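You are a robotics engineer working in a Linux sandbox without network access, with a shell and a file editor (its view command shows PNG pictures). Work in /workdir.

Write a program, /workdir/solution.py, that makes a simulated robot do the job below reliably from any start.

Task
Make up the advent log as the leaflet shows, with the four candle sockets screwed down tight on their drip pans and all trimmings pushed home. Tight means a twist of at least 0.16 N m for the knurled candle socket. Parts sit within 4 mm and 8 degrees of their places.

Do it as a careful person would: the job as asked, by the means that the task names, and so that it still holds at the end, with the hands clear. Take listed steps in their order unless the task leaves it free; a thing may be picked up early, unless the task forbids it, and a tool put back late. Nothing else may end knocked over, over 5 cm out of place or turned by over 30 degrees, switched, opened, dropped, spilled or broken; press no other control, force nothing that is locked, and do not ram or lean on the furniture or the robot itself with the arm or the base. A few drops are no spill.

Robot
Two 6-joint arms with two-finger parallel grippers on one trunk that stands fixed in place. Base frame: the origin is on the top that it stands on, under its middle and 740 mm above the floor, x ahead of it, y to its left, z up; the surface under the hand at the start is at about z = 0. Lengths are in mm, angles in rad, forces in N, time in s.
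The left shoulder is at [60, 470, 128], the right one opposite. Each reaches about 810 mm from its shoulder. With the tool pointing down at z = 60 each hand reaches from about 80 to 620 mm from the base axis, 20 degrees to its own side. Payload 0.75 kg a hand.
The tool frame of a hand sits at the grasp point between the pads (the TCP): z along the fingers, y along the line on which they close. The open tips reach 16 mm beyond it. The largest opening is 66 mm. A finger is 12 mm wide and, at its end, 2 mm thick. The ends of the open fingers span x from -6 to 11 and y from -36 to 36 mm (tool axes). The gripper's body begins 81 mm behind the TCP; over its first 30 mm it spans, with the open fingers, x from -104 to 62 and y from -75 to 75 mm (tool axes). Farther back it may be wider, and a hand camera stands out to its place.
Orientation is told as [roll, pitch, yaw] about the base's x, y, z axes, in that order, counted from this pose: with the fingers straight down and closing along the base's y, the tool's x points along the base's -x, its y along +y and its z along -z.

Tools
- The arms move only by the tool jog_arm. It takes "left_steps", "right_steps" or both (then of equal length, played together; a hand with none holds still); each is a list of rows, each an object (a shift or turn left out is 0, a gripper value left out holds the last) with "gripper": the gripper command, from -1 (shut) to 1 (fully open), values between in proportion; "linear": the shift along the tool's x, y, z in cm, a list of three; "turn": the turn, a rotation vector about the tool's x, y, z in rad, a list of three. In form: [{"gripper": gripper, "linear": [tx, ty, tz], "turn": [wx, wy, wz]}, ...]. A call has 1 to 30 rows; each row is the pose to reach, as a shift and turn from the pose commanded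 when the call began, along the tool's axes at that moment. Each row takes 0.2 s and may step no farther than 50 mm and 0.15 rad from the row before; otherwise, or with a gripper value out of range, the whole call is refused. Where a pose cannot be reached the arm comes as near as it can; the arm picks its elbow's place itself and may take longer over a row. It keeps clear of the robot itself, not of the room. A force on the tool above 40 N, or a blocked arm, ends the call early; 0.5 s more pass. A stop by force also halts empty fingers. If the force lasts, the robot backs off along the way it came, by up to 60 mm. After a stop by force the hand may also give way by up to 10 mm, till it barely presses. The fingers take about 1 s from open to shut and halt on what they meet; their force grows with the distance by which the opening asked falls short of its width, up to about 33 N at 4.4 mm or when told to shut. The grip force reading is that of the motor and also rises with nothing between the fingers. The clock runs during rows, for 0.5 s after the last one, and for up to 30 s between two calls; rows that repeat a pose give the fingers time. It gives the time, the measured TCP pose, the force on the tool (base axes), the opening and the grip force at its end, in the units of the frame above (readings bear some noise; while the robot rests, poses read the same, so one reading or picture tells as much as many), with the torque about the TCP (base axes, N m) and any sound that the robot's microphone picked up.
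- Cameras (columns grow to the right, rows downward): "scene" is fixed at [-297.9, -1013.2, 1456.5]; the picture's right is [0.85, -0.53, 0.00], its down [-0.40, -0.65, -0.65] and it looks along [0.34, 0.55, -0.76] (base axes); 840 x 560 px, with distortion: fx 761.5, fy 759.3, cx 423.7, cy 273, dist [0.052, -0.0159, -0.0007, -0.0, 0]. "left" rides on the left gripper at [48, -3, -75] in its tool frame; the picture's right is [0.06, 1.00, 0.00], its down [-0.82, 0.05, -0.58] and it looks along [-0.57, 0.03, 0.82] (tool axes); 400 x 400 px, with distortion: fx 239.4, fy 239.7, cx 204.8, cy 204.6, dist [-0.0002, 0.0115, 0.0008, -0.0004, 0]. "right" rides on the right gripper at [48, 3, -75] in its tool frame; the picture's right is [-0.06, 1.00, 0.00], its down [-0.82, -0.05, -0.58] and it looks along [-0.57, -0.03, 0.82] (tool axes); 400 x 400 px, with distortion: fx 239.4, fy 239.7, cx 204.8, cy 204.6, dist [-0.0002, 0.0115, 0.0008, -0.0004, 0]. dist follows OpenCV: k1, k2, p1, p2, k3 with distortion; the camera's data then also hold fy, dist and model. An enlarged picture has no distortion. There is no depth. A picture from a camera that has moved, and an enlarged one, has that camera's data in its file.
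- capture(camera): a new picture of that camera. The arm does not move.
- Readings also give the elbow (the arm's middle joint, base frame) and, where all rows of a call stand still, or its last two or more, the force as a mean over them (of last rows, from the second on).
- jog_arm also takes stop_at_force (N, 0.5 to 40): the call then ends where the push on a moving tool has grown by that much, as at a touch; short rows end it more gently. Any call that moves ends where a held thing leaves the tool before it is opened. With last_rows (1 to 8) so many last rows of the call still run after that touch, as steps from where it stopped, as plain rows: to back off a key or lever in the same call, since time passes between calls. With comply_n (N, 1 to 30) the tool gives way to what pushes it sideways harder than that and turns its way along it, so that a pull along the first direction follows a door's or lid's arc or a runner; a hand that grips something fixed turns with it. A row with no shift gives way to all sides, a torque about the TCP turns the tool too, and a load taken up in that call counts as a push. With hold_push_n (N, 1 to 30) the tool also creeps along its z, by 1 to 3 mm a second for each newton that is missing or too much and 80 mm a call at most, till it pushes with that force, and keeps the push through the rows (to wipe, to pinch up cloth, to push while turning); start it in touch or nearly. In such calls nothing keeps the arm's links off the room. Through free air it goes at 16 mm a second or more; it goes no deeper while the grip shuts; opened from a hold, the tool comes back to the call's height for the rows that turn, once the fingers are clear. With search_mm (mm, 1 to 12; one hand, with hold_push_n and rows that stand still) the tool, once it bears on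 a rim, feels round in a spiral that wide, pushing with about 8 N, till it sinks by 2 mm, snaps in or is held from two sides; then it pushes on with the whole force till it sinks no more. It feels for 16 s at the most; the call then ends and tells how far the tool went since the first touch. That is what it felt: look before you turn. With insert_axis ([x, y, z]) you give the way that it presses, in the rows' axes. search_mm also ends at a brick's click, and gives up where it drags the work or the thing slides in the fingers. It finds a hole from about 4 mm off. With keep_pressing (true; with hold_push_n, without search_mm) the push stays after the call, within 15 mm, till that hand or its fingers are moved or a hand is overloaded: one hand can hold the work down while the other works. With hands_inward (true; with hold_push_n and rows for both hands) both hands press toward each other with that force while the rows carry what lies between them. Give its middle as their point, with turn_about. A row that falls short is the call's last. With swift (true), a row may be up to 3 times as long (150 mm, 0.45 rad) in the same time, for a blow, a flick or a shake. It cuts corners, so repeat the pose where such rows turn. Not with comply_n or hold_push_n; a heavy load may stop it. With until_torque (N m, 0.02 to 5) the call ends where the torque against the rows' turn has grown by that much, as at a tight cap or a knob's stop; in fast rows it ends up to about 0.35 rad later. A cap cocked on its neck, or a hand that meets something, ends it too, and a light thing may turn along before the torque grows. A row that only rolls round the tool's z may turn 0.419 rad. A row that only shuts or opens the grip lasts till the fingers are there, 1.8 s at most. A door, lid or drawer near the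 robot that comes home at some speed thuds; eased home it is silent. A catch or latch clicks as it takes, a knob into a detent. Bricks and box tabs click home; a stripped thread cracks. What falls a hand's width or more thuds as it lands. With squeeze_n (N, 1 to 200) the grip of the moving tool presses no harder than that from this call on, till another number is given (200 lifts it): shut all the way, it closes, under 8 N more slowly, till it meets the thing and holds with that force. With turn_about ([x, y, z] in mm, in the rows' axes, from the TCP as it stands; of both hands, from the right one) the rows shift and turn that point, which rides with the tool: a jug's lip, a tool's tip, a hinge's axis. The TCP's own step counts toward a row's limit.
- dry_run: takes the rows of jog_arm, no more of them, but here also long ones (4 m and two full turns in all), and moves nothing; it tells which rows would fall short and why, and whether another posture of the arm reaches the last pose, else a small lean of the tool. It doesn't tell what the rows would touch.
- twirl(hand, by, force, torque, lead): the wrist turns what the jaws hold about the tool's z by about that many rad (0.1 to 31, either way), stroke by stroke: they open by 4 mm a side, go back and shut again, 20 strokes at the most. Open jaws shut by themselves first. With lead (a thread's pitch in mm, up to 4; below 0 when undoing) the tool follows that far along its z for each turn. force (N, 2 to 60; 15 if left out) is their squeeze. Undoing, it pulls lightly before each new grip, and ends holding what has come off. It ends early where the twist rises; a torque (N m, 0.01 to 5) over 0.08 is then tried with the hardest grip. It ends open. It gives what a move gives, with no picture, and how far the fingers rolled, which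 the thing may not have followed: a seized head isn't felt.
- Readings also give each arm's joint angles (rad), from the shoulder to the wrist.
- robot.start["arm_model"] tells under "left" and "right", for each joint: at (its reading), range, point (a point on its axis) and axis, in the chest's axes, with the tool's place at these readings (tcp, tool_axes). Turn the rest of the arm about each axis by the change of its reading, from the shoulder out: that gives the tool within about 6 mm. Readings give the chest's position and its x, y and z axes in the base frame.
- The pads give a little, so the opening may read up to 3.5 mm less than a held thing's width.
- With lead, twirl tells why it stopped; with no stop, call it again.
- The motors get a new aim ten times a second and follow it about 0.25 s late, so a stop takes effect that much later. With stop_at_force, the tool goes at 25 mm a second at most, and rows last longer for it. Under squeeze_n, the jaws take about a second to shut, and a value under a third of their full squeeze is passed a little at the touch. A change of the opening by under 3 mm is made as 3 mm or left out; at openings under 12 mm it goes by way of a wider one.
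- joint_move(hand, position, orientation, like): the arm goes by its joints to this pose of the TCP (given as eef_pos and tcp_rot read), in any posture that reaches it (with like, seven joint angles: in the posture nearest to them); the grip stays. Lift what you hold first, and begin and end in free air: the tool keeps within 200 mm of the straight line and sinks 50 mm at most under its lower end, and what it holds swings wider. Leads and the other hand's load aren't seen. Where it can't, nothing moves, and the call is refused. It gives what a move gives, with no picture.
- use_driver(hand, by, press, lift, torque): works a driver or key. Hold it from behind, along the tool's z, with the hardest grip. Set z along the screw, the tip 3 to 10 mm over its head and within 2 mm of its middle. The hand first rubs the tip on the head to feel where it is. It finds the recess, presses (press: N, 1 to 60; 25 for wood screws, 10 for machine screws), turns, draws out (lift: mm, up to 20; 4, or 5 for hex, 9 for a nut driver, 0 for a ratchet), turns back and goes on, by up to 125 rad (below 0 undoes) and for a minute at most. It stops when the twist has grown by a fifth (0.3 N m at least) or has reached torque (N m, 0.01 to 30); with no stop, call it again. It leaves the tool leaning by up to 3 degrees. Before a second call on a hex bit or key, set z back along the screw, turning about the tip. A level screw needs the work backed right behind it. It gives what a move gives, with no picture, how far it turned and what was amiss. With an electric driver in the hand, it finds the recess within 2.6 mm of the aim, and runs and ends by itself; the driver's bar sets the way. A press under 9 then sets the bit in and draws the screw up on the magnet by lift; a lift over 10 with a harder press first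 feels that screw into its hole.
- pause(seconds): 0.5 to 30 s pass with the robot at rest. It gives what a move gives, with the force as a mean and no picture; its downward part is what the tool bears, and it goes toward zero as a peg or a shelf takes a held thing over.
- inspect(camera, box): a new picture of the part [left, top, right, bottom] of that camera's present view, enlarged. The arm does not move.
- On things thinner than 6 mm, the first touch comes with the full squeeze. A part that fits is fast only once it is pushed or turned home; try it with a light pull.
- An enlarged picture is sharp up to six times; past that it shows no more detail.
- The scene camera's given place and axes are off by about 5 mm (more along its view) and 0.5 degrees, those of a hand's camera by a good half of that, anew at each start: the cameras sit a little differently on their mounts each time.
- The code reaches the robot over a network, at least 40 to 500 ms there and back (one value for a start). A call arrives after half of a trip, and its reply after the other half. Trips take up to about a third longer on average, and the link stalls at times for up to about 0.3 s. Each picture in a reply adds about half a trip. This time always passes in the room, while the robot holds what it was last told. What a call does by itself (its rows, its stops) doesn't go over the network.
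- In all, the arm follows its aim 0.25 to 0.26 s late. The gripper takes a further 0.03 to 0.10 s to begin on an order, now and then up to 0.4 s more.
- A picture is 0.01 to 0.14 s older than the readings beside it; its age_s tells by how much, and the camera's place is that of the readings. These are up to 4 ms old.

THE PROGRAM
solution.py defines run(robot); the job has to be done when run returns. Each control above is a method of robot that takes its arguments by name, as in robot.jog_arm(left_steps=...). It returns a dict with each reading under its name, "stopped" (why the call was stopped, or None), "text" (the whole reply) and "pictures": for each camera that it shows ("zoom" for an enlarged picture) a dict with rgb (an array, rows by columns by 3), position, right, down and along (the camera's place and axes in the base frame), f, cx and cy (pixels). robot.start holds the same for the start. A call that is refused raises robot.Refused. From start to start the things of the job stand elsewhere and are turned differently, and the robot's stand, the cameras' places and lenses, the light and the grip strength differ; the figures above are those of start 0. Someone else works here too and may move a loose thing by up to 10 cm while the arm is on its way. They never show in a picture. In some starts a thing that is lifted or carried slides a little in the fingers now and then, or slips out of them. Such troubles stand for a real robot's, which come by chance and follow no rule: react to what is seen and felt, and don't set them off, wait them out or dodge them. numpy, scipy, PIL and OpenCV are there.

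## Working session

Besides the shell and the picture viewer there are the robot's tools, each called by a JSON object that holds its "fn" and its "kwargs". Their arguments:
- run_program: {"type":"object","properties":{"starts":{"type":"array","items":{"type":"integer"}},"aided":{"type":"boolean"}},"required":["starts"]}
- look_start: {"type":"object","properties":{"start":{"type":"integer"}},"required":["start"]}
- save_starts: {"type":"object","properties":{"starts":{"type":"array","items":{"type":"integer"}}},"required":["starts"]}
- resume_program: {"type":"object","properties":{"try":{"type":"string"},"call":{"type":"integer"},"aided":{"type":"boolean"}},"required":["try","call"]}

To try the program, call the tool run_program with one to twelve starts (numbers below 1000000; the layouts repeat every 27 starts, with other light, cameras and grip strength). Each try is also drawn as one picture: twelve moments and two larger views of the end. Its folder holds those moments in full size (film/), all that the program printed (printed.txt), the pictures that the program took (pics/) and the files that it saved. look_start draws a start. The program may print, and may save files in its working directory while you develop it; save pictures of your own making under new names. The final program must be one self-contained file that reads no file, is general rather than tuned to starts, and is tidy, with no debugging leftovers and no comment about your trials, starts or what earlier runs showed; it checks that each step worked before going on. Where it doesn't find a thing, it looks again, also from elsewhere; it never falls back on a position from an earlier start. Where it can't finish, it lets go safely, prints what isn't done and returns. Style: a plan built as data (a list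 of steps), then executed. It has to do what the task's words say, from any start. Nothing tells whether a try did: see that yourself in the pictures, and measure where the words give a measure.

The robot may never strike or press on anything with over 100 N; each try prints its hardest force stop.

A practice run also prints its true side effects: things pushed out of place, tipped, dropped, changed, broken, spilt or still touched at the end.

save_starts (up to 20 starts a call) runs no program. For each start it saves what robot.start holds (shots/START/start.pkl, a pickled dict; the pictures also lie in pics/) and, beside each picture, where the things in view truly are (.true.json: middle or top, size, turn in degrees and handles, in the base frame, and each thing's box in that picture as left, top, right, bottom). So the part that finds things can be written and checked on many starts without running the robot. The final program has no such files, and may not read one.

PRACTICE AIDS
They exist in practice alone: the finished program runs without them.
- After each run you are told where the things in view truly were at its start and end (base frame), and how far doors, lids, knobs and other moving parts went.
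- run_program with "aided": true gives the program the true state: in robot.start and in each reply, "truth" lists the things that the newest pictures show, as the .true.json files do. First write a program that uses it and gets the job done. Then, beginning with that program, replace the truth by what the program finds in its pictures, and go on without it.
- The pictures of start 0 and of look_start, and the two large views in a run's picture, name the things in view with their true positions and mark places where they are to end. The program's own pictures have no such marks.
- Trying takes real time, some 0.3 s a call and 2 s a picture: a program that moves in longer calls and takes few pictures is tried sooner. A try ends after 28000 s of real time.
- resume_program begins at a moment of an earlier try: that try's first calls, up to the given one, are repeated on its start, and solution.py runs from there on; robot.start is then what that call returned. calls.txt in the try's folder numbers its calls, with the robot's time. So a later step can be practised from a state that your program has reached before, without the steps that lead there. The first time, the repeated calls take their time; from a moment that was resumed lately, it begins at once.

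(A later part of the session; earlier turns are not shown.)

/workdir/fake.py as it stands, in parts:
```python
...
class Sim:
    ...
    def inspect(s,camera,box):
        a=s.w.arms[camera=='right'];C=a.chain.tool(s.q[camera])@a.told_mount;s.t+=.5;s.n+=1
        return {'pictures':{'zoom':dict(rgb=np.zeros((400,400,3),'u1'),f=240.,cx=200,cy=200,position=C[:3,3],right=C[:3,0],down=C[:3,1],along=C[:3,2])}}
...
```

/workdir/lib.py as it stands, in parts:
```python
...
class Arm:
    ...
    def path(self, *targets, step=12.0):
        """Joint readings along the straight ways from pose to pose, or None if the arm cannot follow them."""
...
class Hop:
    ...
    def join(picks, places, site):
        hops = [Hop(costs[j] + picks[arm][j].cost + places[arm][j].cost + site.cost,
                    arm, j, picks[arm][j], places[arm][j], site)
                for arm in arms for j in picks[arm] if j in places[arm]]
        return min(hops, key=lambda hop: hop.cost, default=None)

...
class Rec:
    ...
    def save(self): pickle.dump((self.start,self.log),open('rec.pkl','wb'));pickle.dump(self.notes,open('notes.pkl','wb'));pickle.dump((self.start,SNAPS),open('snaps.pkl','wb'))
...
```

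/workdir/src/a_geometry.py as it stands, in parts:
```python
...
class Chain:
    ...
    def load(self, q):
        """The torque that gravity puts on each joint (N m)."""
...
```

```bash
cd /workdir && cat runs/034_start219/pics/$(ls runs/034_start219/pics | grep json | sed -n 5p) | head -c 700; echo; python3 - <<'EOF'
import glob,os,json,numpy as np
def num(p): return int(os.path.basename(p).split('_')[0])
for run in ('034_start219','033_start214'):
    calls=[l.split() for l in open(f'runs/{run}/calls.txt') if l.split() and l.split()[0].isdigit()]
    ins=[c for c in calls if c[3]=='inspect']
    ps=sorted(glob.glob(f'runs/{run}/pics/*zoom.json'),key=num)
    print(run,len(ins),len(ps))
    out=[]
    for c,p in zip(ins,ps):
        j=json.load(open(p))
        if 85<int(c[0])<400: out.append('%s@%s f%.0f %s'%(c[0],c[1][:-2],j.get('f',j.get('fx',0)),np.round(j['position']).astype(int).tolist()))
    print(' | '.join(out))
EOF
```

```text
{"position": [329.5, 161.8, 322.0], "right": [-0.9017, -0.4324, -0.0062], "down": [-0.4055, 0.8502, -0.3357], "along": [0.1504, -0.3002, -0.942], "f": 240.7, "cx": 204.3, "cy": 204.8, "age_s": 0.027}
034_start219 306 306
87@99 f241 [317, -190, 333] | 89@101 f241 [312, -356, 334] | 92@134 f484 [456, 366, 187] | 94@137 f489 [396, 200, 183] | 98@142 f474 [418, 284, 168] | 110@159 f736 [136, -245, 198] | 113@162 f736 [441, -186, 199] | 121@175 f484 [150, 33, 165] | 123@177 f489 [326, 42, 168] | 128@184 f444 [224, -28, 152] | 139@199 f736 [377, 123, 242] | 142@204 f474 [184, -157, 165] | 151@218 f725 [472, 64, 270] | 156@224 f479 [183, -156, 164] | 163@237 f489 [289, -45, 185] | 165@239 f484 [432, -262, 186] | 168@244 f489 [425, 364, 188] | 170@247 f484 [307, 234, 183] | 174@251 f474 [386, 272, 174] | 185@268 f591 [526, -179, 250] | 187@271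 f591 [305, -221, 248] | 193@280 f474 [522, -178, 157] | 195@282 f474 [382, -220, 184] | 202@293 f489 [288, -132, 184] | 204@296 f489 [290, 56, 184] | 207@301 f484 [317, 345, 185] | 209@303 f484 [258, 182, 178] | 213@308 f470 [225, 307, 169] | 227@329 f241 [317, -53, 342] | 229@330 f241 [370, 9, 354] | 231@331 f241 [390, 107, 350] | 233@333 f489 [376, 231, 219] | 235@335 f484 [169, 183, 221] | 237@337 f241 [316, -53, 341] | 239@338 f241 [370, 8, 352] | 241@339 f241 [390, 108, 351] | 243@341 f241 [405, 280, 346] | 245@344 f241 [255, 418, 350] | 247@346 f241 [113, 272, 347] | 249@348 f241 [262, 132, 348] | 251@355 f489 [296, 193, 185] | 253@358 f484 [170, 312, 184] | 257@361 f474 [224, 308, 167] | 268@377 f736 [380, -186, 288] | 271@381 f474 [188, 63, 154] | 277@389 f591 [183, 64, 243] | 281@394 f736 [502, -217, 209] | 287@404 f484 [466, 145, 178] | 289@407 f484 [290, 136, 178] | 291@409 f489 [490, 232, 170] | 293@413 f489 [550, 399, 170] | 297@417 f474 [550, 346, 154] | 309@434 f591 [381, -82, 181] | 314@440 f479 [187, 163, 153] | 335@471 f241 [317, -54, 341] | 337@472 f241 [370, 9, 353] | 339@474 f241 [389, 107, 352] | 341@475 f484 [269, -40, 162] | 343@477 f484 [93, -48, 163] | 347@482 f474 [168, 37, 150] | 358@498 f591 [296, -47, 210] | 360@501 f591 [472, -48, 212] | 366@511 f584 [459, -23, 249] | 368@513 f591 [296, -46, 211] | 374@522 f484 [468, 242, 168] | 376@524 f489 [290, 238, 178] | 378@526 f484 [236, 160, 176] | 380@530 f489 [152, 25, 178] | 386@540 f440 [111, 80, 79] | 399@559 f474 [137, -59, 154]
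033_start214 312 312
86@127 f241 [461, -71, 335] | 88@130 f241 [316, -196, 334] | 90@132 f241 [312, -361, 333] | 93@167 f484 [268, 89, 170] | 95@170 f484 [112, 22, 172] | 100@179 f452 [193, -28, 155] | 111@197 f736 [383, 135, 244] | 114@203 f479 [200, -136, 160] | 125@224 f726 [492, 118, 248] | 131@233 f474 [201, -135, 159] | 134@237 f474 [202, -136, 159] | 139@246 f736 [388, 155, 210] | 154@274 f241 [323, -35, 345] | 156@276 f241 [372, 26, 359] | 158@277 f241 [383, 118, 354] | 161@284 f484 [131, -122, 182] | 163@287 f479 [316, -123, 184] | 167@292 f456 [192, -120, 154] | 178@312 f591 [468, 66, 212] | 180@317 f737 [137, -33, 248] | 187@332 f591 [468, 66, 212] | 189@336 f737 [137, -32, 247] | 196@349 f489 [477, -237, 188] | 198@351 f484 [336, -28, 184] | 201@357 f484 [326, 355, 185] | 203@360 f489 [263, 198, 189] | 207@366 f479 [255, 293, 176] | 218@386 f591 [526, -190, 254] | 220@390 f591 [312, -229, 253] | 226@400 f591 [388, -214, 285] | 228@405 f474 [524, -183, 165] | 235@420 f489 [293, -138, 189] | 237@423 f484 [477, -138, 190] | 240@429 f489 [309, 365, 187] | 242@432 f489 [480, 368, 186] | 246@439 f484 [356, 353, 171] | 257@457 f737 [386, -221, 251] | 260@462 f474 [208, 52, 186] | 268@479 f470 [243, 113, 209] | 272@485 f736 [387, -192, 293] | 278@496 f489 [334, 177, 183] | 280@500 f489 [298, -23, 183] | 282@503 f489 [590, 352, 167] | 284@505 f484 [591, 525, 170] | 288@511 f479 [511, 432, 152] | 299@530 f736 [386, -124, 249] | 302@535 f479 [194, 153, 162] | 322@572 f241 [322, -35, 344] | 324@574 f241 [371, 25, 357] | 326@576 f241 [382, 116, 355] | 328@578 f489 [270, 48, 172] | 330@581 f484 [97, 46, 174] | 334@586 f479 [163, 123, 154] | 345@606 f584 [465, -35, 254] | 347@608 f591 [302, -52, 219] | 353@618 f591 [313, -30, 252] | 355@622 f592 [481, -71, 185] | 361@633 f484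 [475, 256, 184] | 363@636 f484 [294, 249, 182] | 365@639 f484 [348, 194, 178] | 367@644 f489 [430, 323, 174] | 371@652 f465 [437, 224, 166] | 388@682 f489 [242, -210, 187] | 390@685 f484 [334, -79, 190] | 394@694 f440 [246, -115, 165]
```

```bash
cd /workdir && awk '$1>=311 && $1<=326' runs/034_start219/calls.txt | tr '\n' ';'; echo; awk '$1>=299 && $1<=314' runs/033_start214/calls.txt | tr '\n' ';'; cat > solution.py <<'EOF'
def run(robot):
    print(robot.start["text"][:1500])
    robot.capture(camera="scene")
    robot.inspect(camera="scene", box=[230, 130, 530, 400])
    robot.capture(camera="right")
    robot.capture(camera="left")
EOF
```

```text
311 437.4 s joint_move;312 439.2 s joint_move;313 440.5 s joint_move;314 440.6 s inspect;315 442.9 s jog_arm;316 445.1 s jog_arm;317 446.5 s jog_arm;318 447.2 s jog_arm;319 448.6 s joint_move;320 449.3 s jog_arm;321 450.6 s joint_move;322 452.2 s joint_move;323 453.7 s joint_move;324 455.9 s jog_arm;325 457.3 s joint_move;326 458.3 s joint_move;
299 530.0 s inspect;300 534.0 s joint_move;301 535.5 s joint_move;302 535.9 s inspect;303 538.6 s jog_arm;304 541.2 s jog_arm;305 543.0 s jog_arm;306 544.0 s jog_arm;307 545.7 s joint_move;308 546.7 s jog_arm;309 549.1 s joint_move;310 551.7 s joint_move;311 554.1 s jog_arm;312 555.8 s joint_move;313 557.0 s joint_move;314 558.2 s jog_arm;
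```

{"fn": "resume_program", "kwargs": {"try": "034_start219", "call": 319}}

```text
start 219: the program ran to its end; ended at 449 s after 4 calls; force stops 1, the hardest at 49 N; side effects: ad dish is still touched; picture: runs/035_start219/film.png
truly, at the start (base frame, mm): brass drip pan middle [257.0, 285.0, 24.0], turned -92.0 degrees; red advent candle middle [261.0, 409.0, 56.0], turned -92.0 degrees; brass drip pan middle [555.0, 311.0, 6.0], turned -116.0 degrees; red advent candle middle [329.0, 407.0, 56.0], turned -92.0 degrees; brass drip pan middle [393.0, 281.0, 24.0], turned -92.0 degrees; red advent candle middle [397.0, 405.0, 56.0], turned -92.0 degrees; brass drip pan middle [461.0, 278.0, 24.0], turned -92.0 degrees; red advent candle middle [465.0, 402.0, 56.0], turned -92.0 degrees; mini fir tree middle [564.0, -261.0, 14.0], turned 9.0 degrees; mini fir tree middle [181.0, -337.0, 14.0], turned -42.0 degrees; gold star pick middle [652.0, -306.0, 7.0], turned 153.0 degrees; pine cone pick middle [395.0, -226.0, 34.0], turned 168.0 degrees; pine cone pick middle [398.0, -355.0, 40.0], turned -90.0 degrees; pink bauble pick middle [238.0, -48.0, 11.0], turned 112.0 degrees; pink bauble pick middle [330.0, -355.0, 35.0], turned -90.0 degrees; poinsettia pick middle [262.0, -355.0, 31.0], turned -90.0 degrees
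truly, at the end (base frame, mm): brass drip pan middle [384.0, 61.0, 42.0], turned -98.0 degrees; red advent candle middle [261.0, 409.0, 56.0], turned -92.0 degrees; brass drip pan middle [385.0, 160.0, 45.0], turned -70.0 degrees; red advent candle middle [329.0, 407.0, 56.0], turned -92.0 degrees; brass drip pan middle [384.0, -41.0, 42.0], turned 77.0 degrees; red advent candle middle [397.0, 404.0, 56.0], turned -92.0 degrees; brass drip pan middle [385.0, -140.0, 42.0], turned -159.0 degrees; red advent candle middle [465.0, 402.0, 56.0], turned -92.0 degrees; mini fir tree middle [564.0, -261.0, 14.0], turned 9.0 degrees; mini fir tree middle [181.0, -337.0, 14.0], turned -42.0 degrees; gold star pick middle [652.0, -306.0, 7.0], turned 153.0 degrees; pine cone pick middle [395.0, -226.0, 34.0], turned 168.0 degrees; pine cone pick middle [398.0, -355.0, 40.0], turned -90.0 degrees; pink bauble pick middle [238.0, -48.0, 11.0], turned 112.0 degrees; pink bauble pick middle [330.0, -355.0, 35.0], turned -90.0 degrees; poinsettia pick middle [262.0, -355.0, 31.0], turned -90.0 degrees
time_s: 448.6
left_eef_pos: [388.3, 152.0, 55.5]
left_tcp_rot: [0.066, -0.028, -0.785]
left_wrist_force: [4.3, -4.3, 2.0]
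left_ft_torque: [0.19, 0.13, 0.04]
left_finger_gap: 52.8
left_gripper_force: 33.1
left_joint angles: [0.799, 0.422, 0.0, 1.569, -0.073, 1.124, 0.045]
left_elbow: [184.0, 343.0, 377.0]
right_eef_pos: [270.5, 147.6, 186.4]
right_tcp_rot: [0.838, -0.421, -0.796]
right_wrist_force: [-1.0, -9.5, -3.7]
right_ft_torque: [0.12, -0.07, 0.14]
right_finger_gap: 65.6
right_gripper_force: 0.1
right_joint angles: [1.452, 0.805, 0.0, 0.716, -0.82, 1.185, 2.206]
right_elbow: [90.9, -214.1, 293.0]
chest position: [0.1, -0.1, 127.9]
chest axes: [[1.0, -0.0001, 0.0], [0.0001, 1.0, 0.0], [0.0, 0.0, 1.0]]
stops so far: 1, the hardest at 49 N
stopped (right hand): the force on the tool passed its limit at 49 N (the readings are from after the stop); the commanded pose is now the measured one
```

```bash
cd /workdir && cp solution.py probe_dev.py && cp bak/solution_033.py solution.py && md5sum solution.py && ls -d runs/03[45]* | tail -3
```

```text
589bf7bfa28f2d1ffc2b9ffa476dd08e  solution.py
runs/034_start225
runs/034_start226
runs/035_start219
```

```bash
cd /workdir && ls runs/035_start219/pics | tail -12; python3 - <<'EOF'
import glob,os
from PIL import Image, ImageDraw
def num(p): return int(os.path.basename(p).split('_')[0])
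ps=sorted(glob.glob('runs/035_start219/pics/*.png'),key=num)[-4:]
W=Image.new('RGB',(1600,1100))
for p,(x,y,w,h) in zip(ps,[(0,0,840,560),(840,0,760,684),(0,580,500,500),(520,690,400,400)]):
    im=Image.open(p).convert('RGB').resize((w,h));ImageDraw.Draw(im).text((4,4),os.path.basename(p),fill='yellow');W.paste(im,(x,y))
W.save('v/a.png')
EOF
```

```text
360_scene.json
360_scene.png
361_zoom.json
361_zoom.png
362_right.json
362_right.png
363_left.json
363_left.png
```

View /workdir/v/a.png

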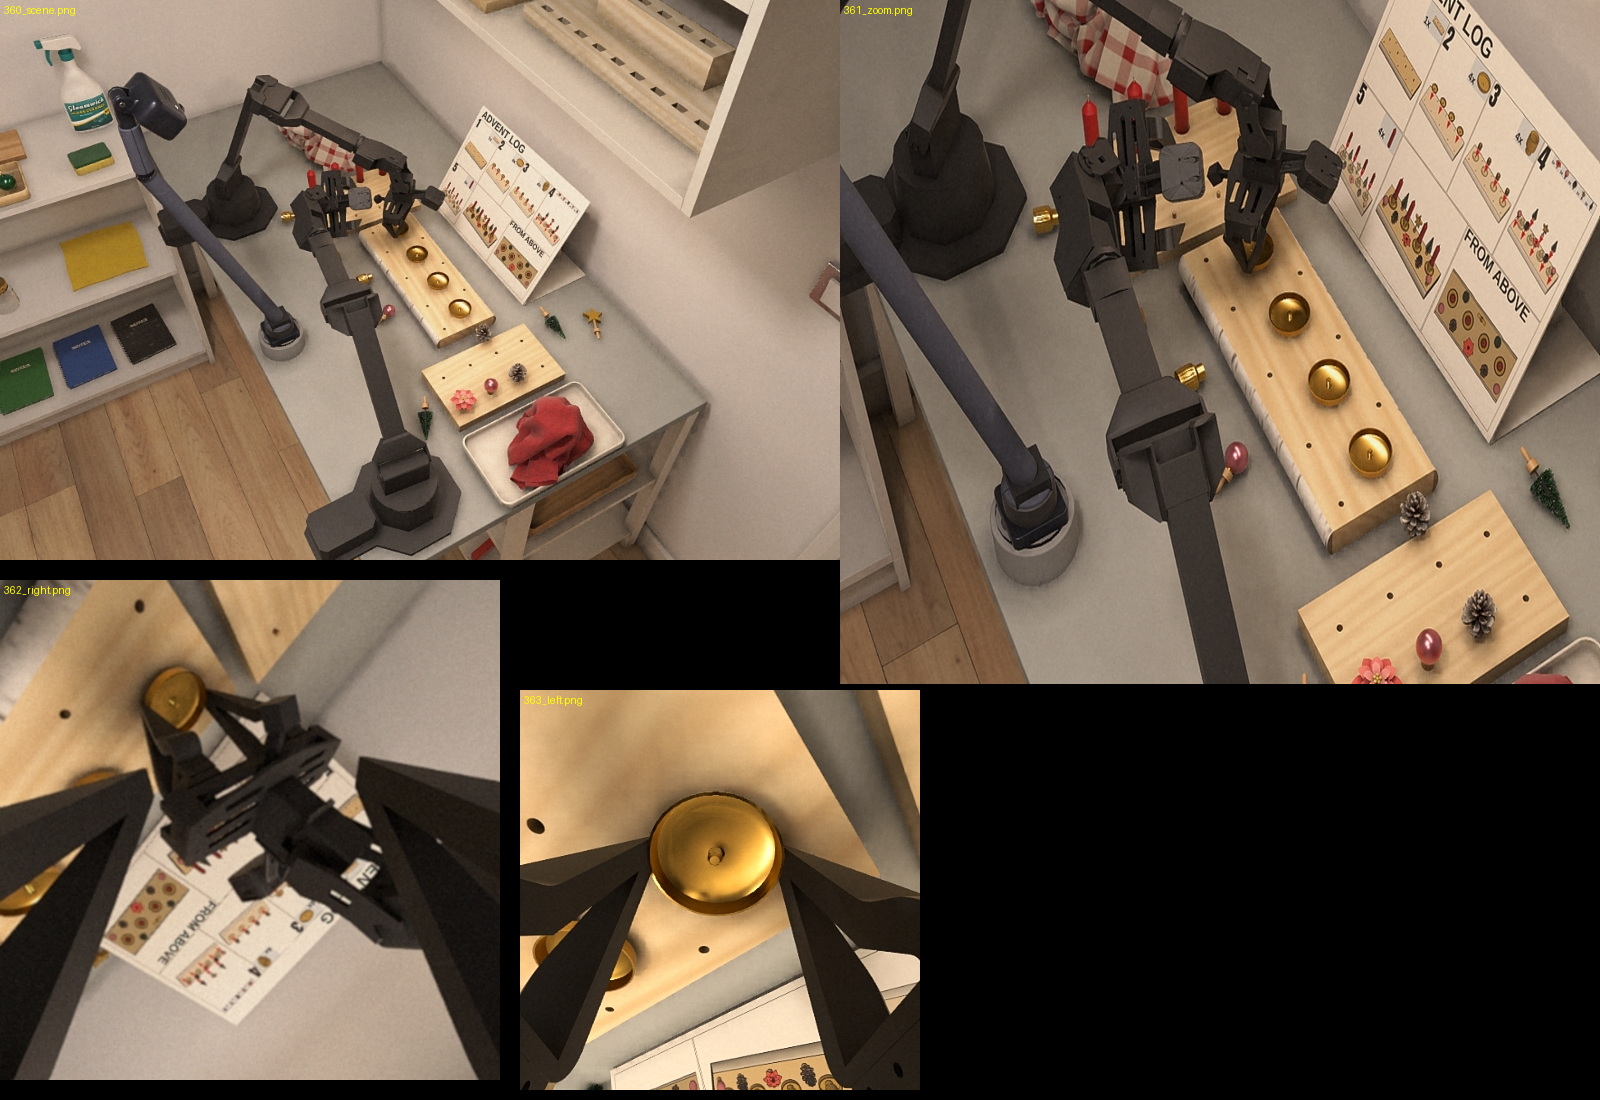

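```bash
cd /workdir && md5sum solution.py runs/033_start209/solution.py runs/034_start226/solution.py && python3 lint.py && grep -c '' solution.py && cat runs/03[34]_*/printed.txt | grep -o 'about 0\.[0-9]*' | sort | sed -n '1p;$p' && cat runs/03[34]_*/printed.txt | grep -c 'is tight' && cat runs/03[34]_*/printed.txt | grep Setback | sed -E 's/.*(missed|askew|left the tool|changed by|passed its limit|cannot reach|not where).*/\1/' | sort | uniq -c
```

```text
589bf7bfa28f2d1ffc2b9ffa476dd08e  solution.py
589bf7bfa28f2d1ffc2b9ffa476dd08e  runs/033_start209/solution.py
589bf7bfa28f2d1ffc2b9ffa476dd08e  runs/034_start226/solution.py
long lines [] lines 2351
[]
2351
about 0.20
about 0.33
72
      5 askew
      1 cannot reach
      4 changed by
      3 left the tool
      6 missed
      1 not where
      2 passed its limit
```

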